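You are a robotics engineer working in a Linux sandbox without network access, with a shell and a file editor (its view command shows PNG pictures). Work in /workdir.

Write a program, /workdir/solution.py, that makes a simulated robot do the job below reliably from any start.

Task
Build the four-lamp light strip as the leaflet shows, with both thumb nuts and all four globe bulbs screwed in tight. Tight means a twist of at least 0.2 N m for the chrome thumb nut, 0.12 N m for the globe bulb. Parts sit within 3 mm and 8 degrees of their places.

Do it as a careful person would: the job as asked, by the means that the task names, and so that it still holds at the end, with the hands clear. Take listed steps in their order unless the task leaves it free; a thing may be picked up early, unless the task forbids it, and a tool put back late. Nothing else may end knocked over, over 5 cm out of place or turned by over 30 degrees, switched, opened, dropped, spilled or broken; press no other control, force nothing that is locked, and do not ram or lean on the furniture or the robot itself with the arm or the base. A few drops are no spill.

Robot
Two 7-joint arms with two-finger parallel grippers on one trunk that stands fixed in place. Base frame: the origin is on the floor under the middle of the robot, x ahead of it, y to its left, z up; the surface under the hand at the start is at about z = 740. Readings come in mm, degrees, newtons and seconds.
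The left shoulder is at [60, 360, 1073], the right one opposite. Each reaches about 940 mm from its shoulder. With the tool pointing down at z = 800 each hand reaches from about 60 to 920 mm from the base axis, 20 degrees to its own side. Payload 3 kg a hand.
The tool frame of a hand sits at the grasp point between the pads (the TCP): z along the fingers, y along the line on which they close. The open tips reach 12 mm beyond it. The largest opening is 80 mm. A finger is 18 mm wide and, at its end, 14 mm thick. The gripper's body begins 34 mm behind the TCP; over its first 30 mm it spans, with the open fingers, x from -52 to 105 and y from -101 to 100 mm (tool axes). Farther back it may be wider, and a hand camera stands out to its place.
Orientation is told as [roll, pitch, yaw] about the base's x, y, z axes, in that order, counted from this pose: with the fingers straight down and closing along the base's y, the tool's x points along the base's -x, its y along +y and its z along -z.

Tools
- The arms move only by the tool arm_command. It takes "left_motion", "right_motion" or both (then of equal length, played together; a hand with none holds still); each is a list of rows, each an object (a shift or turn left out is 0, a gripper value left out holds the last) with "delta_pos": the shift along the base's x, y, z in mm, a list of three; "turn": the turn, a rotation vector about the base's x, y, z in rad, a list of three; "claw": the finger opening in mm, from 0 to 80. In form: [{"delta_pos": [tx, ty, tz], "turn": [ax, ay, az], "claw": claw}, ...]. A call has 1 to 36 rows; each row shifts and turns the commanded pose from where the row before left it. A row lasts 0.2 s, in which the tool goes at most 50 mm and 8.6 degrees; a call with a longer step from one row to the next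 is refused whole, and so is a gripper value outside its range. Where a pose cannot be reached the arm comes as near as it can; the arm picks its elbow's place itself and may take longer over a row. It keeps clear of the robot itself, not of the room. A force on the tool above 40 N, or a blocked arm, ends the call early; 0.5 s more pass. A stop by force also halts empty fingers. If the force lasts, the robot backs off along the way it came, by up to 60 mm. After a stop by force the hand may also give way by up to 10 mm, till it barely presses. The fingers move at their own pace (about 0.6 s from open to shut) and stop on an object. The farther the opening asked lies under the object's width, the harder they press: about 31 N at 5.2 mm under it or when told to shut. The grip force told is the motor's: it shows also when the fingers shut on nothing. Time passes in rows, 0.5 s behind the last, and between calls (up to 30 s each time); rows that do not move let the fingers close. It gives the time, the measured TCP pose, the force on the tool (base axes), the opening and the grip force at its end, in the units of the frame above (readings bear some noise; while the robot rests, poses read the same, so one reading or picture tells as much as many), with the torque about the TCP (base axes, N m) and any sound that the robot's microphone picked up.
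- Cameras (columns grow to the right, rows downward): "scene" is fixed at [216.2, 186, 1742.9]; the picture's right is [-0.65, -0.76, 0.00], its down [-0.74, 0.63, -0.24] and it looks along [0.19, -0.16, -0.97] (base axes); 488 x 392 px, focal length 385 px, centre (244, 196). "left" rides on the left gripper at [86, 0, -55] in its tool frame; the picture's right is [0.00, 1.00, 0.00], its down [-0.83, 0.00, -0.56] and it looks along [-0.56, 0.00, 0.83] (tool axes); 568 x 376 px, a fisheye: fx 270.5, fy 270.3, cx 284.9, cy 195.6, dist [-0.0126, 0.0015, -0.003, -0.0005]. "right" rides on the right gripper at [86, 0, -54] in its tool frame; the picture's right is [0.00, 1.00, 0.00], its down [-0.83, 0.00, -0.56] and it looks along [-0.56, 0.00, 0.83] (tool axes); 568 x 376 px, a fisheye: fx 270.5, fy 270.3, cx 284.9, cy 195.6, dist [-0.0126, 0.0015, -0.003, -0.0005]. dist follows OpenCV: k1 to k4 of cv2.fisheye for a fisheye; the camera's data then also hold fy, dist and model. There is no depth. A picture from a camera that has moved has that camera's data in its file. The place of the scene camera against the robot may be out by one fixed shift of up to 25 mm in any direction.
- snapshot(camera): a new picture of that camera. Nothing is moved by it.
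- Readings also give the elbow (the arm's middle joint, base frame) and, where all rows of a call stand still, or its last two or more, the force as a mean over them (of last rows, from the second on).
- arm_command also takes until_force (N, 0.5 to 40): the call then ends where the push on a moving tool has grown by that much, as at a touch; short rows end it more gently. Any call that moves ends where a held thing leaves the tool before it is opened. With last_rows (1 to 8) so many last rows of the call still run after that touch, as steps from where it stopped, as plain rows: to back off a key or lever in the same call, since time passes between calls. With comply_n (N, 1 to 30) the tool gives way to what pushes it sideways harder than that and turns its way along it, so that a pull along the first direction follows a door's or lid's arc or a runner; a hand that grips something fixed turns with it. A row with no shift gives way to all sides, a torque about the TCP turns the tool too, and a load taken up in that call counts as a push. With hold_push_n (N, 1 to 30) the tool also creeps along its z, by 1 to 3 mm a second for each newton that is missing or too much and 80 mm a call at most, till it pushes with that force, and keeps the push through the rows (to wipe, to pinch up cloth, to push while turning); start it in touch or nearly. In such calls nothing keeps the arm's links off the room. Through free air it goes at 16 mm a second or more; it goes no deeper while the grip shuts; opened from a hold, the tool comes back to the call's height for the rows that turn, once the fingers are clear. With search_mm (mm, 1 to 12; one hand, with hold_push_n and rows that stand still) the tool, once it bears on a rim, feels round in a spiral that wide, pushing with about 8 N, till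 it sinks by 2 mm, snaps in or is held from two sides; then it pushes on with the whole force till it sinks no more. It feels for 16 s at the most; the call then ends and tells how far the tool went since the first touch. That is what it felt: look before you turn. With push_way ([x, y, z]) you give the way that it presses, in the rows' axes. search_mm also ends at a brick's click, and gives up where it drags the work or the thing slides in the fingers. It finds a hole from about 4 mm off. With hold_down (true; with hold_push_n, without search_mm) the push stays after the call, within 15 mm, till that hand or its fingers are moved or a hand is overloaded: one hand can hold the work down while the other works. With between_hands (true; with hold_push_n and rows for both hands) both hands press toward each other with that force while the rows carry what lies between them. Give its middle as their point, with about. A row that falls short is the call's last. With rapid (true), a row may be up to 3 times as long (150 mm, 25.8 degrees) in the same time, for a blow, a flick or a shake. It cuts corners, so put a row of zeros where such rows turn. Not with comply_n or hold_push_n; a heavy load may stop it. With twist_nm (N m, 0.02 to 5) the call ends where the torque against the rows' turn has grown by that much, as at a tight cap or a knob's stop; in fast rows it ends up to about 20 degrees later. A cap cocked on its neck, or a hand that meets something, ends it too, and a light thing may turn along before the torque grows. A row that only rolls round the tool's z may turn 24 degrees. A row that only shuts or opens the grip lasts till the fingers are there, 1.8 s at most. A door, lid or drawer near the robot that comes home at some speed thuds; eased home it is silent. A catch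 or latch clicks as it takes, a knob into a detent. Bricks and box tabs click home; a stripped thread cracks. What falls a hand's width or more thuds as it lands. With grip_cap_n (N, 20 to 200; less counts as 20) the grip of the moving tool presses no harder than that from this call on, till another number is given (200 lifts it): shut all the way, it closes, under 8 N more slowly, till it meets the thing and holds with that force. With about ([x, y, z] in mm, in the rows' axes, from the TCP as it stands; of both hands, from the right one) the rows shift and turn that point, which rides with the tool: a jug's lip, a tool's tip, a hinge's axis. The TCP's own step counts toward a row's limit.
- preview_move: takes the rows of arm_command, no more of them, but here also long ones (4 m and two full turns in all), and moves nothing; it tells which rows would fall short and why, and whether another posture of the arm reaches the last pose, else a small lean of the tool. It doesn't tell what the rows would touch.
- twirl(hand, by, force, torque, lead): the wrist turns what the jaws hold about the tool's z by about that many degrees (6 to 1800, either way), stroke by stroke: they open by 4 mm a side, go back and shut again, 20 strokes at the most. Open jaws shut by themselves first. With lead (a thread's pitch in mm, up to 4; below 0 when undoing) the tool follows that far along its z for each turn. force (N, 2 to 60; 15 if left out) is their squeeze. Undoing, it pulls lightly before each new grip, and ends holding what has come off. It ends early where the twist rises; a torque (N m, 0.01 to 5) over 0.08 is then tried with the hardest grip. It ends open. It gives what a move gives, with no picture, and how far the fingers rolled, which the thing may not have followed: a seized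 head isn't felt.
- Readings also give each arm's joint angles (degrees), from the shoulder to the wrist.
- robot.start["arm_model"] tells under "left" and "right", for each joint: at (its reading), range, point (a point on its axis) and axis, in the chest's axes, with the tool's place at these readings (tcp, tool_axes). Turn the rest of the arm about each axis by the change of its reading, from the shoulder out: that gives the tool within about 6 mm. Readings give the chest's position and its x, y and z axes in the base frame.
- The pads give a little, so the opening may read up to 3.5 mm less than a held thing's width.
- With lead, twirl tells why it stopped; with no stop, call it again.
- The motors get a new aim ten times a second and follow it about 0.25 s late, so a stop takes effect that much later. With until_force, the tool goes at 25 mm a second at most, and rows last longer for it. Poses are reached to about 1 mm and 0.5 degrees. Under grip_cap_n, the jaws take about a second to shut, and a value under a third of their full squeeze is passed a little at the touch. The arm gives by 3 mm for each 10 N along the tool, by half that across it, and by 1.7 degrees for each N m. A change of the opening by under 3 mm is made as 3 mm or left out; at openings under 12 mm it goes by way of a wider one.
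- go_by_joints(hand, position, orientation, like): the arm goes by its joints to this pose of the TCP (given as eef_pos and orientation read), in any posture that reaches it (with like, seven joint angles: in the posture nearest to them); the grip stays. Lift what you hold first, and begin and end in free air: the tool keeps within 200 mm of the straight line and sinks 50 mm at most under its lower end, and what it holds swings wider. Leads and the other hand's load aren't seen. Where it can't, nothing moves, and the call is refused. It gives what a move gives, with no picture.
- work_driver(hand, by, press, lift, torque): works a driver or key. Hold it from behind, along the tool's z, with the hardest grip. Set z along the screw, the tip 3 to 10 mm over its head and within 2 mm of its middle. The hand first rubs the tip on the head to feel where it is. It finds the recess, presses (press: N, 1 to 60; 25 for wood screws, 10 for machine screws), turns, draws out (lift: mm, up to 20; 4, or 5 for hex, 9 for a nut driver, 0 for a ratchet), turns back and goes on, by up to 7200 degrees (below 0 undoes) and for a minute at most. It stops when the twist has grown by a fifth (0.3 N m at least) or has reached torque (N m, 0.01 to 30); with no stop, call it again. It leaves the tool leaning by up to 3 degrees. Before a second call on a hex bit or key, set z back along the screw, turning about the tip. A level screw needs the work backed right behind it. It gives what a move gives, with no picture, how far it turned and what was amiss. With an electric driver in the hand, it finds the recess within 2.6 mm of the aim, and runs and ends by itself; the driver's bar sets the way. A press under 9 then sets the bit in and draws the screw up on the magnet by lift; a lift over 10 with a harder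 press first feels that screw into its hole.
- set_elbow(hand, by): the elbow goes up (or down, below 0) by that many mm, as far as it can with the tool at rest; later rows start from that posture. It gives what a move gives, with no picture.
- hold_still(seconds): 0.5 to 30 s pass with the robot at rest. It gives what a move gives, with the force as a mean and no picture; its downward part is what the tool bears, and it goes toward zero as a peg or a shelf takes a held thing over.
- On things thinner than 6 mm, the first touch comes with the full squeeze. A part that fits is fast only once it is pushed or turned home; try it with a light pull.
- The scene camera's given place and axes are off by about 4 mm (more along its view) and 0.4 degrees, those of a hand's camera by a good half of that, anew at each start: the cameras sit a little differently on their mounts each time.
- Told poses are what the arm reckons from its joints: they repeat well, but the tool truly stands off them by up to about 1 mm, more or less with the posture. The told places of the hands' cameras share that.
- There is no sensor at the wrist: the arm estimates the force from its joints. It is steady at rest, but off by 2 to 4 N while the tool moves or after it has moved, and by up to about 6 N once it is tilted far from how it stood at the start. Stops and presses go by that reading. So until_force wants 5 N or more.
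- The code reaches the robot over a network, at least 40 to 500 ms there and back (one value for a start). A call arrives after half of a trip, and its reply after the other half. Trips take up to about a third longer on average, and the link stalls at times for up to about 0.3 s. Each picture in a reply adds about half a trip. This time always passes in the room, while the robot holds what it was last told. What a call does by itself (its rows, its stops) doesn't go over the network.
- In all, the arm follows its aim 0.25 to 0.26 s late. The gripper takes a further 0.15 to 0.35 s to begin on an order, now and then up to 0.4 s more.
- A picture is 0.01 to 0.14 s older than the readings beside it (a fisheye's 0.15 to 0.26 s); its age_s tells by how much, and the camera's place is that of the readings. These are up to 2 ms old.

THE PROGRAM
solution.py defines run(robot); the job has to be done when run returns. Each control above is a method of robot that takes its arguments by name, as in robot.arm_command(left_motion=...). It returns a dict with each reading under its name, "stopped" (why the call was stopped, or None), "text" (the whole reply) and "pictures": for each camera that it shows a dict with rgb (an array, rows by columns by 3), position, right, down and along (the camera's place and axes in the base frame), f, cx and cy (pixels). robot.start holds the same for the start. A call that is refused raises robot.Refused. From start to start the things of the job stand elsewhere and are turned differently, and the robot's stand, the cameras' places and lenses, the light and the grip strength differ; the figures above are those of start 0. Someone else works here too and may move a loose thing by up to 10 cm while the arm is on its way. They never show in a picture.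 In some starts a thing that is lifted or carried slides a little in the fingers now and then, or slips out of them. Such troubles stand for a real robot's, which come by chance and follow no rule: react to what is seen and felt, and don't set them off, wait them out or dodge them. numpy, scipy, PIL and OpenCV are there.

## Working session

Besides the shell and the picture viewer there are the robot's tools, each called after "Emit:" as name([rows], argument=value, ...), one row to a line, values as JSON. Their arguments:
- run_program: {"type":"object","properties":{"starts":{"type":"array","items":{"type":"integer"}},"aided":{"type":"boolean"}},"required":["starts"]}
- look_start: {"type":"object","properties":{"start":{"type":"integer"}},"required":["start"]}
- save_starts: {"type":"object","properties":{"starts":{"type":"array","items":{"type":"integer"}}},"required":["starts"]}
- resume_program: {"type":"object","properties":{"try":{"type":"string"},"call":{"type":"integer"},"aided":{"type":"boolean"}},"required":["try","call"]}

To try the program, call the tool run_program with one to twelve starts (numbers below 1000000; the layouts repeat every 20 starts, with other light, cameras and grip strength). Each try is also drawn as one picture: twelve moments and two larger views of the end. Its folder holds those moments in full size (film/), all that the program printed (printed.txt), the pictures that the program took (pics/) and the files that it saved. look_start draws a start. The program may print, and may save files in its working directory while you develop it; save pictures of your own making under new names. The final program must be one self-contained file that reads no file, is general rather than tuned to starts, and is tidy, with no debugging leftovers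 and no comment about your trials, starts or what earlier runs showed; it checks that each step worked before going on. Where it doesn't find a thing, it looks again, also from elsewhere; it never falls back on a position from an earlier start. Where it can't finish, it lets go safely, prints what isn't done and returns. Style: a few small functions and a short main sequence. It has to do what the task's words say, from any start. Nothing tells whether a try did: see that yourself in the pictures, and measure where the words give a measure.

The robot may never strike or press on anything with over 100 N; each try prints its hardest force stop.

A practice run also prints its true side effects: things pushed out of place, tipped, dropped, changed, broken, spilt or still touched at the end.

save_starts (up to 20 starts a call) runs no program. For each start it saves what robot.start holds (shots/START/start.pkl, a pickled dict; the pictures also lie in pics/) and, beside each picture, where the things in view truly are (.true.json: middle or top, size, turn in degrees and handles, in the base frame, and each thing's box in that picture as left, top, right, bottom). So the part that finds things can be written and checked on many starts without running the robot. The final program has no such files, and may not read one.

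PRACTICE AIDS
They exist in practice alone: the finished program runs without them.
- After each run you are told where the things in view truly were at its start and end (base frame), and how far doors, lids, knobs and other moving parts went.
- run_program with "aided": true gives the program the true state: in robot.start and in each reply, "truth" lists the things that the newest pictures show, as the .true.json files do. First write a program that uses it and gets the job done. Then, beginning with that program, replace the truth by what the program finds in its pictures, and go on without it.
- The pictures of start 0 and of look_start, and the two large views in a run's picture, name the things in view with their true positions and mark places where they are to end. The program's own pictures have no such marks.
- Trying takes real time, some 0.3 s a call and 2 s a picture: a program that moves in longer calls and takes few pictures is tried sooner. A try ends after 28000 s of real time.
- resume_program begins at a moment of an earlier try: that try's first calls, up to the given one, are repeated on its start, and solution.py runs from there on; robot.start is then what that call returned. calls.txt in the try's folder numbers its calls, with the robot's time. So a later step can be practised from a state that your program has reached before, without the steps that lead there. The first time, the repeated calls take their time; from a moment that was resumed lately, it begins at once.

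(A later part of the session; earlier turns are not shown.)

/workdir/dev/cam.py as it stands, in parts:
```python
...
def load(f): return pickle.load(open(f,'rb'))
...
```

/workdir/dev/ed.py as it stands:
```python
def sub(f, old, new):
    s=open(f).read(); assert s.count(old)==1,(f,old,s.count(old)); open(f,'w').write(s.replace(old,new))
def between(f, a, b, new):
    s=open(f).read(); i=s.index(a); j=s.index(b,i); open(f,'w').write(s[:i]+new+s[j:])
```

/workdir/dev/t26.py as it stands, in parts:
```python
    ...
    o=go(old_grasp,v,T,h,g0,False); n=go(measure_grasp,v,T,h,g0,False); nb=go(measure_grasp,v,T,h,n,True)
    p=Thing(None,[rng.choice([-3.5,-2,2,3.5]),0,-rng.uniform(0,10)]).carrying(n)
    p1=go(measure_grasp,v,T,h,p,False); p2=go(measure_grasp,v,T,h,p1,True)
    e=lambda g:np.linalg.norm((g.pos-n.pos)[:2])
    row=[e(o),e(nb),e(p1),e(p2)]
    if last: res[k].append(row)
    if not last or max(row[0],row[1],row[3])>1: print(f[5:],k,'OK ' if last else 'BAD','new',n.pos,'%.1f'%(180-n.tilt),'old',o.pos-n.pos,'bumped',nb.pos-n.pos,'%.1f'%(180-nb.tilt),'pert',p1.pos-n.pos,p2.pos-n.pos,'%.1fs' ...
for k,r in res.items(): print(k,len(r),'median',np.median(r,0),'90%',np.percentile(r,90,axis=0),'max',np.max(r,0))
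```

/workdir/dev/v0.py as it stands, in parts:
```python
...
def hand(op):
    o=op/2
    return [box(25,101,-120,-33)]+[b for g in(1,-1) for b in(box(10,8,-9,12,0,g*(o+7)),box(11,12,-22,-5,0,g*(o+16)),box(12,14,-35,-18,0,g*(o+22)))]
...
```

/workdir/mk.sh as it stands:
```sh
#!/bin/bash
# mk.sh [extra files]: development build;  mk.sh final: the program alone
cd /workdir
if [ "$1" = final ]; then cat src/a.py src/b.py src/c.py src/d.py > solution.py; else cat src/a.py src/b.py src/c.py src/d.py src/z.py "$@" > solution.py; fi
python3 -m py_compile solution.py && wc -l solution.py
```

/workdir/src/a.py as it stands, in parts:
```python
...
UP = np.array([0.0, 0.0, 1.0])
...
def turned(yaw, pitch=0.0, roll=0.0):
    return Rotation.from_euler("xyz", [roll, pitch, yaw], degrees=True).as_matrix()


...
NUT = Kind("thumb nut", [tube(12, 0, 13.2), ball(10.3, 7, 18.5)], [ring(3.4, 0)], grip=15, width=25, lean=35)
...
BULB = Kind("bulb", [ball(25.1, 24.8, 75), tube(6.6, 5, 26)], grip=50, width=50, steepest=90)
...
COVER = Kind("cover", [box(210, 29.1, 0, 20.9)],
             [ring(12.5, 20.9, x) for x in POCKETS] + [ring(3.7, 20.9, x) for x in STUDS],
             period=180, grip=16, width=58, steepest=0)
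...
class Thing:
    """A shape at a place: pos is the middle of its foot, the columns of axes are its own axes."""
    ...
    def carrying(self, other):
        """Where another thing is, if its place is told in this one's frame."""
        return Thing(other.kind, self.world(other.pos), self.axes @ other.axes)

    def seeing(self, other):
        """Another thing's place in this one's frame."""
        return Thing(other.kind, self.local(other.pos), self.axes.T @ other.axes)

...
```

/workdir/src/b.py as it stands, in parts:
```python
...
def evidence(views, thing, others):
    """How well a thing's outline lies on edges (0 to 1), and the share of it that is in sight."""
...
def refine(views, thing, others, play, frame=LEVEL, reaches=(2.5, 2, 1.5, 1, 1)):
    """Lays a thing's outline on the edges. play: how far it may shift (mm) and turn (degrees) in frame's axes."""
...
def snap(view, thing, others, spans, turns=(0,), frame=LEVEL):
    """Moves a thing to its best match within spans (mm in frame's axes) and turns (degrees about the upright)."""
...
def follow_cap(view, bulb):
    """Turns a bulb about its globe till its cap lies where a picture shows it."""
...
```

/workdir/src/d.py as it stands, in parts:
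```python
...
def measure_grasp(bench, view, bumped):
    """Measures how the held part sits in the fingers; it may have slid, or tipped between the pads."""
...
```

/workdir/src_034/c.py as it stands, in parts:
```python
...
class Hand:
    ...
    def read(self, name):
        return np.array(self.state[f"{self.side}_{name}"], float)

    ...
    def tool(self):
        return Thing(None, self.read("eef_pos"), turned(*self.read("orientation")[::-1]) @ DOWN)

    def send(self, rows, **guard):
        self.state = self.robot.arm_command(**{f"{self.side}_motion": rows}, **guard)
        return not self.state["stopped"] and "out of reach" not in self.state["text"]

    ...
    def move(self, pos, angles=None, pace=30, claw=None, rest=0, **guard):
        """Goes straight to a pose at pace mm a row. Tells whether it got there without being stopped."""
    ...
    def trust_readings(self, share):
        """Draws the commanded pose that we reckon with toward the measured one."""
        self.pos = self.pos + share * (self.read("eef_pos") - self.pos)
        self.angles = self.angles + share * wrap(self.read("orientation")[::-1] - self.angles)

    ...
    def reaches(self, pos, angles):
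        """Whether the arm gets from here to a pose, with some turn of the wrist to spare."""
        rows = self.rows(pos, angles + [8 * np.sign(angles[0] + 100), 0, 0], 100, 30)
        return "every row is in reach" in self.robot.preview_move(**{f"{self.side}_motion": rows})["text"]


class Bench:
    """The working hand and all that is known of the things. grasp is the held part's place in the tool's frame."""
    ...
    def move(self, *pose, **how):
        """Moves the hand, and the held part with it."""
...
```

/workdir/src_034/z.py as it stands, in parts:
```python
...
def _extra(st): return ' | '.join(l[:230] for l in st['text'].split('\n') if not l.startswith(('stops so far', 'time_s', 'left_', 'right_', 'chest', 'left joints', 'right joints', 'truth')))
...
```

```bash
cd /workdir && cat > /tmp/e2.py <<'E'
exec(open('/workdir/dev/ed.py').read())
between('src/d.py','def measure_grasp','def seat_of','''def measure_grasp(bench, view, bumped):
    """Measures how the held part sits in the fingers: it may have slid down or aside, or tipped between the pads."""
    kind, others, frame = bench.held.kind, bench.others(bench.held), turned(bench.hand.angles[0])
    slides = kind is COVER or (bumped and kind is not NUT)  # chrome shows too little of its outline for this
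    tips, spin = slides and kind is not BULB, 3 * bool(kind.period)
    known = view.tool.carrying(bench.grasp)
    refine([view], known, others, [0.3, 0.5, 3, 0.3, 2 if tips else 0.3, spin], frame)
    guesses = [view.tool.carrying(Thing(None, 9 * UP, turned(0, tip)).carrying(bench.grasp))
               for tip in (np.arange(-10, 11, 2.5) if tips else [0])]
    for guess in guesses:
        snap(view, guess, others, [6 * slides, 0, 11], frame=frame)
        refine([view], guess, others, [2 if slides else 0.3, 0.5, 3, 0.3, 2 if tips else 0.3, spin], frame)
    seen = max([known, *guesses], key=lambda guess: evidence([view], guess, others)[0] + 0.07 * (guess is known))
    if kind is BULB and bumped:
        follow_cap(view, seen)
    bench.grasp = view.tool.seeing(seen)


''')
E
python3 /tmp/e2.py; sed -i 's/p=Thing(None,\[rng.choice(\[-3.5,-2,2,3.5\]),0,-rng.uniform(0,10)\])/p=Thing(None,[rng.choice([-3.5,-2,2,3.5])*(k!="thumb nut"),0,-rng.uniform(0,15)])/; s/e=lambda g:np.linalg.norm((g.pos-n.pos)\[:2\])/e=lambda g:np.linalg.norm((g.pos-n.pos)*[1,1,.5])/; s/max(row\[0\],row\[1\],row\[3\])>1:/max(row[0],row[1],row[3]\/2)>1:/' dev/t26.py
(python3 dev/t26.py 'lampholder,spacer' > /tmp/o1 2>&1 &  python3 dev/t26.py 'thumb nut,sleeve,bulb' > /tmp/o2 2>&1; wait); cat /tmp/o1 /tmp/o2
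```

```text
021_start0/v018.pkl lampholder OK  new [ 0.11  0.23 35.23] 0.5 old [0. 0. 0.] bumped [-0.04 -0.    0.09] 0.4 pert [-3.4   0.33  2.46] [-3.27  0.47  2.67] 0.7s
021_start0/v022.pkl lampholder OK  new [ 0.23 -0.51 35.4 ] 0.1 old [0. 0. 0.] bumped [-0.11 -0.15  0.06] 0.2 pert [-3.32 -0.    2.25] [-3.17 -0.01  2.3 ] 0.7s
021_start0/v026.pkl spacer OK  new [ 0.61  0.08 17.25] 0.0 old [0. 0. 0.] bumped [-0.    0.06 -0.02] 0.0 pert [ 1.97  0.05 -1.42] [ 1.94  0.08 -1.41] 0.5s
021_start0/v030.pkl spacer OK  new [ 0.07 -0.01 18.04] 0.2 old [0. 0. 0.] bumped [-0.    0.04 -0.01] 0.2 pert [ 1.95  0.05 -1.41] [ 1.92  0.06 -1.38] 0.5s
021_start1/v030.pkl spacer OK  new [ 0.16  0.06 17.86] 0.3 old [0. 0. 0.] bumped [-0.    0.13  0.03] 0.3 pert [-3.47  0.01  2.42] [-3.45  0.02  2.33] 0.5s
021_start4/v022.pkl lampholder OK  new [-0.23  0.15 35.49] 0.1 old [0. 0. 0.] bumped [-0.09  0.04  0.05] 0.1 pert [-3.35  0.01  2.27] [-3.2  -0.01  2.22] 0.7s
021_start4/v026.pkl spacer OK  new [-0.2  -0.09 17.79] 0.1 old [0. 0. 0.] bumped [ 0.   -0.04 -0.01] 0.1 pert [-1.97 -0.01  1.28] [-1.94 -0.02  1.25] 0.5s
021_start4/v034.pkl spacer OK  new [ 0.47 -0.01 17.96] 0.3 old [0. 0. 0.] bumped [ 0.   -0.06  0.  ] 0.3 pert [ 1.98 -0.   -1.29] [ 1.95 -0.03 -1.26] 0.5s
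021_start5/v031.pkl spacer OK  new [ 0.42  0.12 17.46] 0.2 old [0. 0. 0.] bumped [ 0.    0.06 -0.01] 0.2 pert [ 1.97  0.03 -1.39] [ 1.94  0.05 -1.38] 0.5s
021_start5/v035.pkl spacer OK  new [ 0.39  0.06 17.4 ] 0.1 old [0. 0. 0.] bumped [0.01 0.05 0.  ] 0.2 pert [ 1.95  0.02 -1.31] [ 1.92  0.03 -1.27] 0.5s
022_start0/v010.pkl lampholder BAD new [ 0.69  0.1  34.82] 0.1 old [0. 0. 0.] bumped [-0.09  0.01  0.02] 0.1 pert [-1.87  0.06  1.39] [-1.76  0.08  1.25] 0.7s
022_start0/v031.pkl spacer OK  new [-0.01 -0.03 17.8 ] 0.4 old [0. 0. 0.] bumped [ 0.   -0.02  0.  ] 0.4 pert [ 2.   -0.01 -1.42] [ 1.97 -0.01 -1.41] 0.5s
022_start0/v035.pkl spacer OK  new [ 0.43  0.04 17.86] 0.3 old [0. 0. 0.] bumped [-0.   -0.05 -0.01] 0.3 pert [ 1.96 -0.04 -1.38] [ 1.93 -0.06 -1.37] 0.5s
022_start1/v026.pkl spacer OK  new [ 0.59  0.16 17.74] 0.0 old [0. 0. 0.] bumped [ 0.    0.12 -0.01] 0.0 pert [-1.97  0.06  1.42] [-1.95  0.1   1.36] 0.5s
022_start1/v030.pkl spacer OK  new [ 0.71  0.15 17.44] 0.2 old [0. 0. 0.] bumped [-0.    0.05 -0.01] 0.2 pert [-3.47  0.02  2.41] [-3.44  0.05  2.32] 0.5s
022_start15/v030.pkl spacer OK  new [-0.36  0.06 17.35] 0.2 old [0. 0. 0.] bumped [ 0.01  0.07 -0.02] 0.3 pert [ 1.99  0.07 -1.49] [ 1.96  0.11 -1.37] 0.4s
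022_start15/v034.pkl spacer OK  new [ 0.26  0.09 18.36] 0.2 old [0. 0. 0.] bumped [0.   0.09 0.01] 0.2 pert [-1.98  0.08  1.38] [-1.95  0.1   1.34] 0.5s
022_start17/v026.pkl spacer OK  new [-0.19  0.01 17.44] 0.2 old [0. 0. 0.] bumped [ 0.01  0.05 -0.01] 0.2 pert [ 1.97  0.04 -1.38] [ 1.94  0.08 -1.35] 0.4s
024_start2/v033.pkl lampholder OK  new [ 0.39 -0.34 34.83] 0.0 old [0. 0. 0.] bumped [-0.11 -0.11  0.01] 0.2 pert [-3.38  0.18  1.94] [-3.27  0.24  1.79] 0.7s
025_start3/v070.pkl spacer OK  new [-0.1   0.02 17.71] 0.2 old [0. 0. 0.] bumped [-0.    0.03  0.01] 0.2 pert [-3.48 -0.05  2.17] [-3.45 -0.08  2.11] 0.4s
026_start2/v018.pkl lampholder OK  new [ 0.11 -0.17 35.48] 0.1 old [0. 0. 0.] bumped [-0.04 -0.07  0.05] 0.2 pert [-3.39  0.26  2.34] [-3.29  0.35  2.12] 0.7s
026_start3/v010.pkl lampholder OK  new [-0.37  0.08 36.36] 0.2 old [0. 0. 0.] bumped [-1.35  0.2   1.15] 2.8 pert [ 3.45 -0.18 -4.26] [-1.18  0.14  1.06] 0.7s
026_start3/v036.pkl spacer OK  new [ 0.72  0.05 17.  ] 0.1 old [0. 0. 0.] bumped [-0.01  0.02  0.  ] 0.1 pert [-3.46  0.01  2.23] [-3.43  0.02  2.15] 0.5s
026_start3/v055.pkl spacer OK  new [ 0.53  0.01 18.02] 0.2 old [0. 0. 0.] bumped [ 0.    0.02 -0.01] 0.2 pert [ 1.97  0.01 -1.31] [ 1.94  0.02 -1.27] 0.5s
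035_start24/v014.pkl lampholder OK  new [-0.23  0.2  39.57] 0.2 old [0. 0. 0.] bumped [-0.03  0.05  0.04] 0.2 pert [-3.4   0.17  2.69] [-3.3   0.33  2.48] 0.7s
035_start24/v026.pkl spacer OK  new [ 0.04  0.16 18.05] 0.1 old [0. 0. 0.] bumped [0.01 0.1  0.01] 0.1 pert [ 3.48 -0.02 -2.08] [ 3.47 -0.09 -2.1 ] 0.5s
035_start24/v030.pkl spacer OK  new [ 0.91 -0.12 18.02] 0.0 old [0. 0. 0.] bumped [-0.   -0.07 -0.02] 0.0 pert [ 3.48  0.04 -2.34] [ 3.45  0.08 -2.16] 0.5s
035_start35/v031.pkl spacer OK  new [ 0.64 -0.09 17.6 ] 0.1 old [0. 0. 0.] bumped [ 0.01 -0.07 -0.02] 0.1 pert [-1.97 -0.03  1.31] [-1.94 -0.05  1.26] 0.5s
035_start35/v035.pkl spacer OK  new [ 0.37 -0.1  16.76] 0.0 old [0. 0. 0.] bumped [ 0.02 -0.06 -0.02] 0.1 pert [ 1.98 -0.05 -1.33] [ 1.96 -0.1  -1.32] 0.5s
035_start37/v026.pkl spacer OK  new [ 0.43  0.11 17.45] 0.3 old [0. 0. 0.] bumped [-0.01  0.11  0.02] 0.3 pert [-1.98  0.08  1.3 ] [-1.96  0.15  1.31] 0.4s
035_start37/v030.pkl spacer OK  new [-0.01 -0.13 16.87] 0.1 old [0. 0. 0.] bumped [-0.02 -0.1   0.01] 0.0 pert [ 1.97 -0.03 -1.18] [ 1.94 -0.07 -1.15] 0.5s
lampholder 70 median [0.   0.09 3.52 0.98] 90% [0.   0.14 3.98 1.94] max [0.03 1.48 4.27 3.56]
spacer 28 median [0.   0.06 2.1  2.06] 90% [0.   0.11 3.67 3.62] max [0.   0.13 3.7  3.64]
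022_start1/v071.pkl bulb OK  new [ 0.12  0.19 50.17] 0.1 old [ 0.01 -0.    0.03] bumped [ 3.39  0.1  -0.12] 4.0 pert [-1.92 -0.13  0.64] [ 2.96 -0.2   0.34] 0.6s
022_start1/v079.pkl bulb OK  new [ 0.41  0.31 49.58] 0.3 old [-0.    0.   -0.01] bumped [ 2.9   0.27 -0.06] 3.1 pert [ 3.51  0.07 -9.08] [-2.65 -0.01 -0.17] 0.6s
022_start15/v073.pkl bulb OK  new [-0.43 -0.17 49.85] 0.2 old [-0.01  0.01 -0.04] bumped [ 3.39 -0.16 -0.11] 3.9 pert [-1.96 -0.04  0.48] [-1.31  0.09  0.44] 0.6s
022_start15/v077.pkl bulb OK  new [ 0.15  0.1  51.57] 0.1 old [0.04 0.03 0.58] bumped [-4.74 -1.09  0.34] 5.6 pert [ 1.92 -0.16 -0.13] [-4.74 -1.08  0.35] 0.6s
022_start15/v081.pkl bulb OK  new [ 0.53  0.17 49.82] 0.2 old [ 0.01 -0.    0.01] bumped [ 1.4   0.24 -0.05] 1.7 pert [ 1.9   0.08 -0.59] [ 1.29  0.21 -0.1 ] 0.6s
026_start2/v063.pkl thumb nut OK  new [ 0.63  0.09 15.86] 0.2 old [0. 0. 0.] bumped [0.01 0.04 0.05] 0.2 pert [ -0.01   0.   -12.98] [ -0.     0.08 -13.02] 0.2s
026_start2/v093.pkl sleeve BAD new [ 0.26  0.21 19.73] 0.1 old [0. 0. 0.] bumped [ 0.02  0.03 -0.03] 0.1 pert [-1.86 -0.1   1.09] [-1.79 -0.13  0.87] 0.6s
035_start24/v041.pkl thumb nut BAD new [ 0.6   0.03 14.68] 0.1 old [0. 0. 0.] bumped [-0.02 -0.02  0.08] 0.1 pert [-0.04 -0.03  0.5 ] [-0.07 -0.04  0.54] 0.2s
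035_start24/v047.pkl sleeve BAD new [ 0.6  -0.04 20.56] 0.1 old [0. 0. 0.] bumped [ 2.71 -0.04 -1.59] 0.4 pert [ 3.35  0.01 -2.11] [ 3.27  0.   -1.9 ] 0.6s
035_start24/v057.pkl sleeve BAD new [-0.29  0.05 21.56] 0.1 old [0. 0. 0.] bumped [ 3.93 -0.19 -2.19] 0.2 pert [ 2.1  -0.27 -1.11] [ 2.19 -0.33 -1.27] 0.6s
035_start24/v072.pkl sleeve BAD new [-0.48  0.06 18.43] 0.1 old [-0.02 -0.    0.01] bumped [-0.08  0.01  0.25] 0.9 pert [ 1.93 -0.14 -1.03] [-2.3  -0.11  1.44] 0.6s
035_start24/v096.pkl bulb OK  new [-0.34 -0.04 49.5 ] 0.2 old [-0.02  0.   -0.08] bumped [ 3.26  0.66 -0.15] 3.9 pert [ 3.51  0.31 -5.06] [ 3.27  0.64 -0.17] 0.6s
035_start24/v104.pkl bulb OK  new [ 0.08 -0.25 49.71] 0.1 old [-0.04  0.01 -0.13] bumped [ -0.05 -14.75  -2.3 ] 17.2 pert [ 1.95 -0.02 -0.37] [ 0.34 -0.58 -0.06] 0.6s
035_start35/v043.pkl thumb nut BAD new [ 0.25 -0.09 15.17] 0.1 old [0. 0. 0.] bumped [ 0.   -0.07 -0.04] 0.1 pert [ 0.02 -0.09 -0.12] [ 0.02 -0.14 -0.05] 0.2s
035_start35/v094.pkl bulb OK  new [-0.22 -0.09 49.87] 0.1 old [0.02 0.   0.06] bumped [0.39 0.31 0.01] 0.5 pert [-3.52  0.01  4.  ] [-7.74 -0.23 10.  ] 0.6s
035_start35/v107.pkl bulb BAD new [ 0.62 -0.07 61.82] 0.2 old [0.   0.01 0.01] bumped [ 0.42  5.64 -0.32] 6.4 pert [-1.93  0.04  0.81] [ 0.43  5.62 -0.34] 0.6s
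035_start35/v141.pkl bulb BAD new [ 7.61 -0.09 52.11] 9.0 old [ 0.63 -0.02 -4.91] bumped [-5.04 -2.15  1.35] 9.4 pert [ 3.53  0.08 -1.38] [-4.8  -2.14  1.12] 0.6s
035_start37/v065.pkl bulb OK  new [-0.06  0.09 49.89] 0.0 old [ 0.01 -0.    0.04] bumped [ 0.11 -0.55  0.02] 0.6 pert [-3.5  -0.06  4.37] [-3.33 -0.36  4.58] 0.6s
035_start37/v069.pkl bulb OK  new [-0.62  0.09 50.51] 0.1 old [ 0.01 -0.   -0.  ] bumped [0.9  0.47 0.01] 1.2 pert [-1.95  0.05  0.34] [ 0.92  0.46 -0.01] 0.6s
035_start37/v077.pkl bulb OK  new [ 0.2   0.48 50.1 ] 0.1 old [ 0.02 -0.06  0.11] bumped [-0.11  1.24 -0.07] 1.3 pert [ 3.49  0.19 -5.18] [-0.19  1.21  0.01] 0.6s
thumb nut 14 median [0.   0.02 0.04 0.06] 90% [0.   0.07 0.93 0.93] max [0.14 0.1  6.49 6.51]
sleeve 24 median [0.   0.06 1.97 0.78] 90% [0.   0.09 3.57 1.84] max [0.   0.11 3.61 1.85]
bulb 23 median [0.03 0.71 2.1  0.89] 90% [0.1  3.39 4.35 3.91] max [ 0.29 14.8   5.74  9.22]
```

```bash
cd /workdir && cat > /tmp/e3.py <<'E'
exec(open('/workdir/dev/ed.py').read())
sub('src/d.py','''    seen = max([known, *guesses], key=lambda guess: evidence([view], guess, others)[0] + 0.07 * (guess is known))
''','''    trust = 0.04 if bumped and slides else 0.1
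    seen = max([known, *guesses], key=lambda guess: evidence([view], guess, others)[0] + trust * (guess is known))
''')
E
python3 /tmp/e3.py; cat > dev/e_reach.py <<'E'
def run(robot):
    b=Bench(robot); h=b.hand
    like=list(robot.start['left_joint angles'])
    def show(tag): print(tag,h.read('eef_pos'),h.read('joint angles'),_extra(h.state)[:200], '%.1f'%h.state['time_s'])
    for yaw,xy in ((0,(336,290)),(0,(335,295)),(-30,(335,295)),(30,(335,295))):
        h.move([545,50,951],[0,0,0],claw=68)
        h.state=robot.go_by_joints(hand='left',position=h.pos.tolist(),orientation=[0,0,0],like=like); h.trust_readings(1); show('unwound')
        h.move([485,207,951],pace=40); h.move([485,207,855],pace=20,rest=3); h.move([485,207,890]); 
        print('reaches',h.reaches(np.array([*xy,810.]),np.array([yaw,0,0.])))
        h.move([*xy,890],[yaw,0,0],pace=40,rest=3); show('above'); h.move([*xy,850],pace=10,rest=3); show('near')
        h.move([*xy,801],pace=3,until_force=7); show('low')
        if h.read('eef_pos')[2]>803:
            print(h.state['text']); h.send([{}]*3); show('rest'); h.trust_readings(1); h.move([*xy,801],pace=3,until_force=7); show('again')
        h.move([*xy,900],pace=10); show('up')
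E
./mk.sh dev/e_reach.py
```

```text
1162 solution.py
```

Emit:
run_program(starts=[35])

```text
start 35: the program ran to its end; ended at 97 s after 48 calls; force stops 0; side effects: none; picture: runs/036_start35/film.png
truly, at the start (base frame, mm): porcelain lampholder middle [333.0, 220.0, 775.0], turned -90.0 degrees; brass lamp sleeve middle [397.0, 222.0, 764.0], turned -90.0 degrees; porcelain lampholder middle [333.0, 155.0, 775.0], turned -90.0 degrees; brass lamp sleeve middle [397.0, 155.0, 764.0], turned -90.0 degrees; porcelain lampholder middle [333.0, -55.0, 775.0], turned -90.0 degrees; brass lamp sleeve middle [397.0, -55.0, 764.0], turned -90.0 degrees; porcelain lampholder middle [333.0, -120.0, 775.0], turned -90.0 degrees; brass lamp sleeve middle [397.0, -122.0, 764.0], turned -90.0 degrees; black spacer middle [333.0, 85.0, 762.0], turned -90.0 degrees; black spacer middle [333.0, 15.0, 762.0], turned -90.0 degrees; chrome lamp cover middle [573.0, 50.0, 762.0], turned -90.0 degrees; chrome thumb nut middle [397.0, 85.0, 761.0], turned -90.0 degrees; chrome thumb nut middle [397.0, 15.0, 761.0], turned -90.0 degrees; globe bulb middle [335.0, 295.0, 789.0], turned -90.0 degrees; globe bulb middle [419.0, 295.0, 789.0], turned -90.0 degrees; globe bulb middle [335.0, -195.0, 789.0], turned -90.0 degrees
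truly, at the end (base frame, mm): porcelain lampholder middle [333.0, 220.0, 775.0], turned -90.0 degrees; brass lamp sleeve middle [397.0, 222.0, 764.0], turned -90.0 degrees; porcelain lampholder middle [333.0, 155.0, 775.0], turned -90.0 degrees; brass lamp sleeve middle [397.0, 155.0, 764.0], turned -90.0 degrees; porcelain lampholder middle [333.0, -55.0, 775.0], turned -90.0 degrees; brass lamp sleeve middle [397.0, -55.0, 764.0], turned -90.0 degrees; porcelain lampholder middle [333.0, -120.0, 775.0], turned -90.0 degrees; brass lamp sleeve middle [397.0, -122.0, 764.0], turned -90.0 degrees; black spacer middle [333.0, 85.0, 762.0], turned -90.0 degrees; black spacer middle [333.0, 15.0, 762.0], turned -90.0 degrees; chrome lamp cover middle [573.0, 50.0, 762.0], turned -90.0 degrees; chrome thumb nut middle [397.0, 85.0, 761.0], turned -90.0 degrees; chrome thumb nut middle [397.0, 15.0, 761.0], turned -90.0 degrees; globe bulb middle [335.0, 295.0, 789.0], turned -90.0 degrees; globe bulb middle [419.0, 295.0, 789.0], turned -90.0 degrees; globe bulb middle [335.0, -195.0, 789.0], turned -90.0 degrees
s: [335.2, 294.6, 817.5]
left_orientation: [-0.4, 0.0, -30.1]
left_force: [-1.7, 0.6, 0.2]
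left_ft_torque: [0.04, -0.18, 0.18]
left_opening: 67.9
left_finger_force: 0.1
left_joint angles: [74.8, -7.9, -74.8, 173.7, -40.7, 11.3, 10.3]
left_elbow: [131.1, 402.0, 1389.0]
right_eef_pos: [578.8, -233.1, 1028.1]
right_orientation: [0.0, 0.0, 0.0]
right_force: [0.1, -0.2, 0.5]
right_ft_torque: [0.18, 0.18, 0.0]
right_opening: 80.0
right_finger_force: 0.1
right_joint angles: [9.4, 0.3, 4.3, 124.8, 0.0, 54.9, 13.8]
right_elbow: [142.1, -340.0, 1389.1]
left joints allow a turn about the tool's z of: [0.0, -110.0]
chest position: [-0.1, -0.0, 1072.9]
chest axes: [[1.0, 0.0, 0.0], [0.0, 1.0, 0.0], [0.0, 0.0, 1.0]]
rest [335.2 294.5 817.5] [ 74.8  -7.9 -74.8 173.7 -40.7  11.3  10.3]  68.7
again [335.2 294.5 817.5] [ 74.8  -7.9 -74.8 173.7 -40.7  11.3  10.3]  70.5
up [334.8 294.2 916.6] [ 51.9 -43.4 -51.4 173.  -45.8  47.9  14.2]  73.1
unwound [545.   50.3 951. ] [ 31.6  13.2   0.9 120.2  -0.3  46.8  32.7]  78.4
reaches True
above [335.1 294.5 889.8] [ 54.8 -37.1 -56.8 173.5 -50.8  40.9  76.8]  86.7
near [335.3 294.3 849.9] [ 61.5 -23.5 -65.1 173.3 -53.5  26.9  78.5]  88.7
low [335.6 294.4 818.6] [ 73.3  -8.2 -73.5 173.5 -43.4  11.7  72.6] left hand out of reach, approached as far as the arm can: row 12 (row 12: the arm would meet the robot's body; short by 3.0 mm and 0.0 degrees) 91.7
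time_s: 91.7
left_eef_pos: [335.6, 294.4, 818.6]
left_orientation: [0.0, -0.3, 29.9]
left_force: [-1.5, 1.4, 0.4]
left_ft_torque: [-0.09, -0.08, 0.1]
left_opening: 67.9
left_finger_force: 0.0
left_joint angles: [73.3, -8.2, -73.5, 173.5, -43.4, 11.7, 72.6]
left_elbow: [129.8, 403.8, 1389.0]
left hand out of reach, approached as far as the arm can: row 12 (row 12: the arm would meet the robot's body; short by 3.0 mm and 0.0 degrees)
right_eef_pos: [578.7, -233.0, 1028.2]
right_orientation: [0.0, 0.0, 0.0]
right_force: [-0.4, 1.1, 0.3]
right_ft_torque: [-0.04, 0.06, -0.04]
right_opening: 80.0
right_finger_force: 0.0
right_joint angles: [9.4, 0.3, 4.3, 124.8, 0.0, 54.9, 13.8]
right_elbow: [142.1, -340.0, 1389.0]
left joints allow a turn about the tool's z of: [0.0, -40.0]
chest position: [-0.1, -0.0, 1072.9]
chest axes: [[1.0, 0.0, 0.0], [0.0, 1.0, 0.0], [0.0, 0.0, 1.0]]
rest [335.6 294.5 818.6] [ 73.3  -8.2 -73.5 173.5 -43.4  11.7  72.7]  93.0
again [335.6 294.5 818.6] [ 73.3  -8.2 -73.5 173.5 -43.4  11.7  72.7]  94.8
up [335.1 295.1 918. ] [ 51.6 -43.8 -51.  173.1 -46.4  48.2  74.6]  97.4
```

```bash
cd /workdir && grep -E '^(unwound|reaches|above|near|low|again|up) ' runs/036_start35/printed.txt | cut -c1-260; python3 - <<'E'
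import pickle,glob
import numpy as np
for r in sorted(glob.glob('runs/022*')+glob.glob('runs/035*')):
    for f in sorted(glob.glob(r+'/v*.pkl')):
        s=pickle.load(open(f,'rb'))['state']; p=s['left_eef_pos']
        if s['left_joint angles'][3]>165: print(f,p,s['left_orientation'][2],s['left_joint angles'])
E
```

```text
unwound [544.9  49.9 951.1] [ 28.5  13.1   4.3 120.3  -1.4  46.6  33.5]  3.9
reaches True
above [335.9 289.8 890.1] [ 54.5 -35.4 -54.8 173.4 -48.1  39.6  46. ]  11.7
near [336.2 290.  850.1] [ 60.  -21.3 -61.4 173.4 -48.9  25.1  46.3]  13.7
low [336.1 289.6 813.7] [ 80.8  -5.5 -78.  173.7 -36.2   9.1  38.7]  17.8
again [336.1 289.6 813.7] [ 80.8  -5.5 -78.  173.7 -36.2   9.1  38.7]  20.6
up [336.  291.  913.1] [ 53.3 -42.2 -52.2 172.8 -46.8  46.9  45.6]  23.3
unwound [545.1  50.  951.1] [ 31.6  13.1   1.  120.4  -0.3  46.4  32.9]  28.6
reaches True
above [334.6 294.7 889.9] [ 54.2 -36.6 -55.8 173.5 -49.6  40.7  46.2]  36.5
near [334.7 294.7 850.2] [ 59.8 -22.5 -62.7 173.5 -51.   26.2  47. ]  38.5
low [335.  294.9 816.3] [ 75.5  -7.1 -75.1 173.6 -41.1  10.9  41.1]  42.6
again [335.  294.9 816.3] [ 75.5  -7.1 -75.1 173.6 -41.1  10.9  41.1]  45.6
up [335.1 295.7 915. ] [ 52.1 -43.2 -51.8 173.  -46.8  47.9  44.9]  48.2
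unwound [545.1  50.6 950.9] [ 32.   13.1   0.6 120.3  -0.5  46.7  32.9]  53.6
reaches True
above [334.8 294.9 890.2] [ 54.5 -36.9 -56.6 173.5 -49.5  40.7  15.7]  61.4
near [335.2 295.  850.1] [ 60.5 -22.8 -63.8 173.4 -50.8  26.2  16.3]  63.4
low [335.2 294.6 817.5] [ 74.8  -7.9 -74.8 173.7 -40.7  11.3  10.3]  67.5
again [335.2 294.5 817.5] [ 74.8  -7.9 -74.8 173.7 -40.7  11.3  10.3]  70.5
up [334.8 294.2 916.6] [ 51.9 -43.4 -51.4 173.  -45.8  47.9  14.2]  73.1
unwound [545.   50.3 951. ] [ 31.6  13.2   0.9 120.2  -0.3  46.8  32.7]  78.4
reaches True
above [335.1 294.5 889.8] [ 54.8 -37.1 -56.8 173.5 -50.8  40.9  76.8]  86.7
near [335.3 294.3 849.9] [ 61.5 -23.5 -65.1 173.3 -53.5  26.9  78.5]  88.7
low [335.6 294.4 818.6] [ 73.3  -8.2 -73.5 173.5 -43.4  11.7  72.6] left hand out of reach, approached as far as the arm can: row 12 (row 12: the arm would meet the robot's body; short by 3.0 mm and 0.0 degrees) 91.7
again [335.6 294.5 818.6] [ 73.3  -8.2 -73.5 173.5 -43.4  11.7  72.7]  94.8
up [335.1 295.1 918. ] [ 51.6 -43.8 -51.  173.1 -46.4  48.2  74.6]  97.4
runs/022_start0/v013.pkl [333.1, 154.5, 861.3] -29.9 [7.2, -8.8, 33.2, 166.3, 12.3, 21.9, -1.2]
runs/022_start0/v014.pkl [333.2, 154.6, 820.2] -29.9 [2.1, 2.5, 32.9, 165.7, -7.6, 12.6, 12.5]
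runs/022_start0/v025.pkl [333.2, 219.0, 860.8] 44.9 [11.3, -13.5, 20.0, 172.4, 13.3, 21.1, 63.2]
runs/022_start0/v026.pkl [333.7, 218.4, 820.0] 44.9 [6.6, -1.8, 22.1, 171.7, 4.8, 10.3, 68.8]
runs/022_start0/v080.pkl [337.0, 295.5, 890.9] -0.2 [-27.2, -35.9, 55.0, 173.4, 48.5, 39.9, -19.1]
runs/022_start0/v081.pkl [334.8, 294.9, 849.7] -0.2 [-32.3, -21.8, 61.8, 173.7, 50.1, 25.2, -19.7]
runs/022_start1/v012.pkl [334.2, 154.7, 860.5] -30.2 [8.3, -8.5, 31.9, 166.4, 12.6, 21.1, -2.1]
runs/022_start1/v013.pkl [334.1, 154.3, 819.7] -30.2 [3.6, 2.7, 31.4, 165.9, -6.6, 11.8, 11.3]
runs/022_start1/v020.pkl [334.7, 218.7, 860.7] 44.9 [-3.6, -15.0, 38.3, 171.5, 24.6, 22.5, 55.7]
runs/022_start1/v021.pkl [334.5, 219.0, 819.9] 44.9 [-13.8, -2.1, 43.4, 171.5, 7.7, 10.4, 66.9]
runs/022_start1/v081.pkl [337.8, 296.9, 890.9] -0.1 [-27.4, -35.6, 54.8, 173.3, 48.2, 39.8, -19.1]
runs/022_start1/v082.pkl [336.2, 294.9, 849.1] -0.1 [-32.7, -21.3, 61.9, 173.5, 49.6, 24.9, -19.4]
runs/022_start15/v012.pkl [333.5, 155.0, 859.9] -29.9 [6.8, -8.7, 33.6, 166.5, 13.1, 21.3, -2.1]
runs/022_start15/v013.pkl [333.8, 155.0, 819.5] -29.9 [1.7, 2.7, 33.1, 165.9, -7.4, 12.0, 12.1]
runs/022_start15/v020.pkl [334.5, 219.6, 859.7] 45.2 [-4.6, -14.9, 39.5, 171.5, 25.8, 22.2, 55.0]
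runs/022_start15/v024.pkl [322.8, 161.9, 861.0] -0.1 [3.2, -11.6, 39.4, 168.3, 19.9, 21.9, 23.3]
runs/022_start15/v025.pkl [323.6, 161.6, 820.2] -0.1 [-5.9, 1.1, 41.9, 168.0, -3.8, 11.2, 39.5]
runs/022_start15/v079.pkl [337.3, 296.6, 890.0] 0.0 [-27.3, -35.5, 54.9, 173.4, 48.3, 39.5, -19.0]
runs/022_start15/v080.pkl [335.4, 294.9, 849.3] 0.0 [-32.5, -21.5, 61.8, 173.6, 49.7, 25.0, -19.3]
runs/022_start17/v012.pkl [333.3, 154.2, 861.1] -30.0 [10.1, -8.6, 30.1, 166.5, 12.2, 21.3, -1.5]
runs/022_start17/v013.pkl [333.3, 154.5, 819.9] -30.0 [5.7, 2.5, 29.7, 166.0, -5.4, 11.8, 10.6]
runs/022_start17/v020.pkl [333.6, 218.7, 860.3] 45.1 [-0.9, -14.7, 35.3, 171.9, 22.4, 21.9, 57.6]
runs/022_start17/v021.pkl [333.4, 218.8, 820.6] 45.0 [-10.1, -2.3, 39.8, 171.8, 7.2, 10.2, 67.6]
runs/035_start24/v012.pkl [335.0, 155.6, 860.4] -30.2 [9.2, -8.4, 30.6, 166.5, 11.6, 20.9, -1.4]
runs/035_start24/v013.pkl [334.8, 154.8, 819.3] -30.2 [4.7, 2.8, 30.0, 165.8, -7.4, 11.7, 11.8]
runs/035_start24/v020.pkl [334.9, 219.3, 860.0] 44.8 [-2.8, -14.6, 37.2, 171.6, 24.5, 22.1, 55.4]
runs/035_start24/v021.pkl [335.0, 221.1, 819.5] 44.8 [-12.2, -1.9, 41.5, 171.6, 8.7, 10.0, 65.5]
runs/035_start24/v106.pkl [339.4, 296.8, 890.5] 0.4 [-26.7, -34.7, 54.0, 173.3, 47.1, 38.6, -17.8]
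runs/035_start24/v107.pkl [337.8, 296.0, 849.0] 0.4 [-32.0, -20.4, 60.6, 173.6, 48.0, 23.8, -17.9]
runs/035_start35/v017.pkl [333.1, 154.9, 860.0] -30.1 [10.9, -8.4, 29.1, 166.6, 10.9, 21.0, -0.5]
runs/035_start35/v018.pkl [333.3, 154.6, 819.9] -30.1 [6.5, 2.5, 28.7, 166.0, -6.5, 11.9, 11.5]
runs/035_start35/v025.pkl [333.9, 218.8, 859.9] 44.9 [-2.7, -14.8, 37.4, 171.7, 24.1, 22.1, 56.2]
runs/035_start35/v026.pkl [333.1, 219.5, 820.2] 44.9 [-12.2, -2.4, 42.2, 171.8, 8.6, 10.2, 66.4]
runs/035_start35/v096.pkl [334.3, 294.2, 890.3] -0.1 [-27.5, -37.1, 56.4, 173.7, 50.2, 40.7, -19.6]
runs/035_start35/v097.pkl [335.8, 294.1, 848.9] -0.2 [-33.9, -22.1, 64.0, 173.4, 51.6, 25.5, -20.6]
runs/035_start35/v101.pkl [335.2, 374.9, 880.4] -89.8 [-50.0, -42.0, 66.1, 173.7, 60.3, 44.6, -131.8]
runs/035_start35/v102.pkl [316.8, 257.0, 880.0] -25.0 [-33.7, -59.1, 77.5, 171.8, 73.0, 61.1, -49.6]
runs/035_start35/v103.pkl [299.9, 213.2, 880.5] 39.9 [-27.3, -67.1, 80.9, 170.4, 77.2, 68.9, 22.7]
runs/035_start35/v105.pkl [335.1, 290.5, 890.6] 0.1 [54.6, -35.9, -55.1, 173.3, -48.1, 40.2, 46.0]
runs/035_start35/v106.pkl [336.3, 290.4, 850.2] 0.1 [60.5, -21.5, -62.0, 173.3, -48.8, 25.6, 46.2]
runs/035_start35/v124.pkl [327.8, 260.8, 939.8] -134.9 [73.8, -58.7, -55.5, 172.2, -67.2, 69.8, -62.3]
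runs/035_start35/v125.pkl [366.3, 233.2, 940.1] 179.9 [72.7, -51.0, -60.6, 169.5, -71.1, 50.8, -108.2]
runs/035_start35/v128.pkl [364.2, 432.3, 879.8] 40.0 [32.3, -25.6, -57.2, 169.2, -42.0, 32.8, 55.0]
runs/035_start35/v134.pkl [389.4, 459.4, 879.8] -89.9 [114.7, 20.8, -119.0, 168.2, 8.6, 21.0, -103.7]
runs/035_start35/v136.pkl [323.8, 536.4, 880.3] -25.1 [107.8, 21.5, -132.2, 169.5, 33.5, 29.3, -81.5]
runs/035_start35/v137.pkl [335.5, 445.3, 881.0] 40.0 [115.7, 36.4, -116.5, 172.1, 55.1, 40.2, -13.4]
runs/035_start37/v012.pkl [333.4, 155.5, 861.4] -30.1 [7.0, -9.1, 33.5, 166.6, 14.1, 21.4, -3.1]
runs/035_start37/v013.pkl [332.9, 155.4, 819.9] -30.1 [1.8, 2.5, 33.3, 166.1, -6.2, 11.9, 11.1]
runs/035_start37/v020.pkl [334.3, 219.3, 861.3] 45.0 [-5.2, -15.7, 40.5, 171.6, 26.8, 22.7, 54.3]
runs/035_start37/v021.pkl [332.8, 219.4, 820.5] 45.0 [-15.7, -2.7, 46.3, 171.9, 10.6, 10.2, 65.1]
runs/035_start37/v075.pkl [335.7, 295.5, 891.0] 0.0 [-27.4, -36.6, 55.5, 173.5, 49.2, 40.5, -19.3]
runs/035_start37/v076.pkl [334.1, 295.0, 849.5] 0.0 [-32.8, -22.2, 62.6, 173.7, 51.1, 25.6, -20.1]
```

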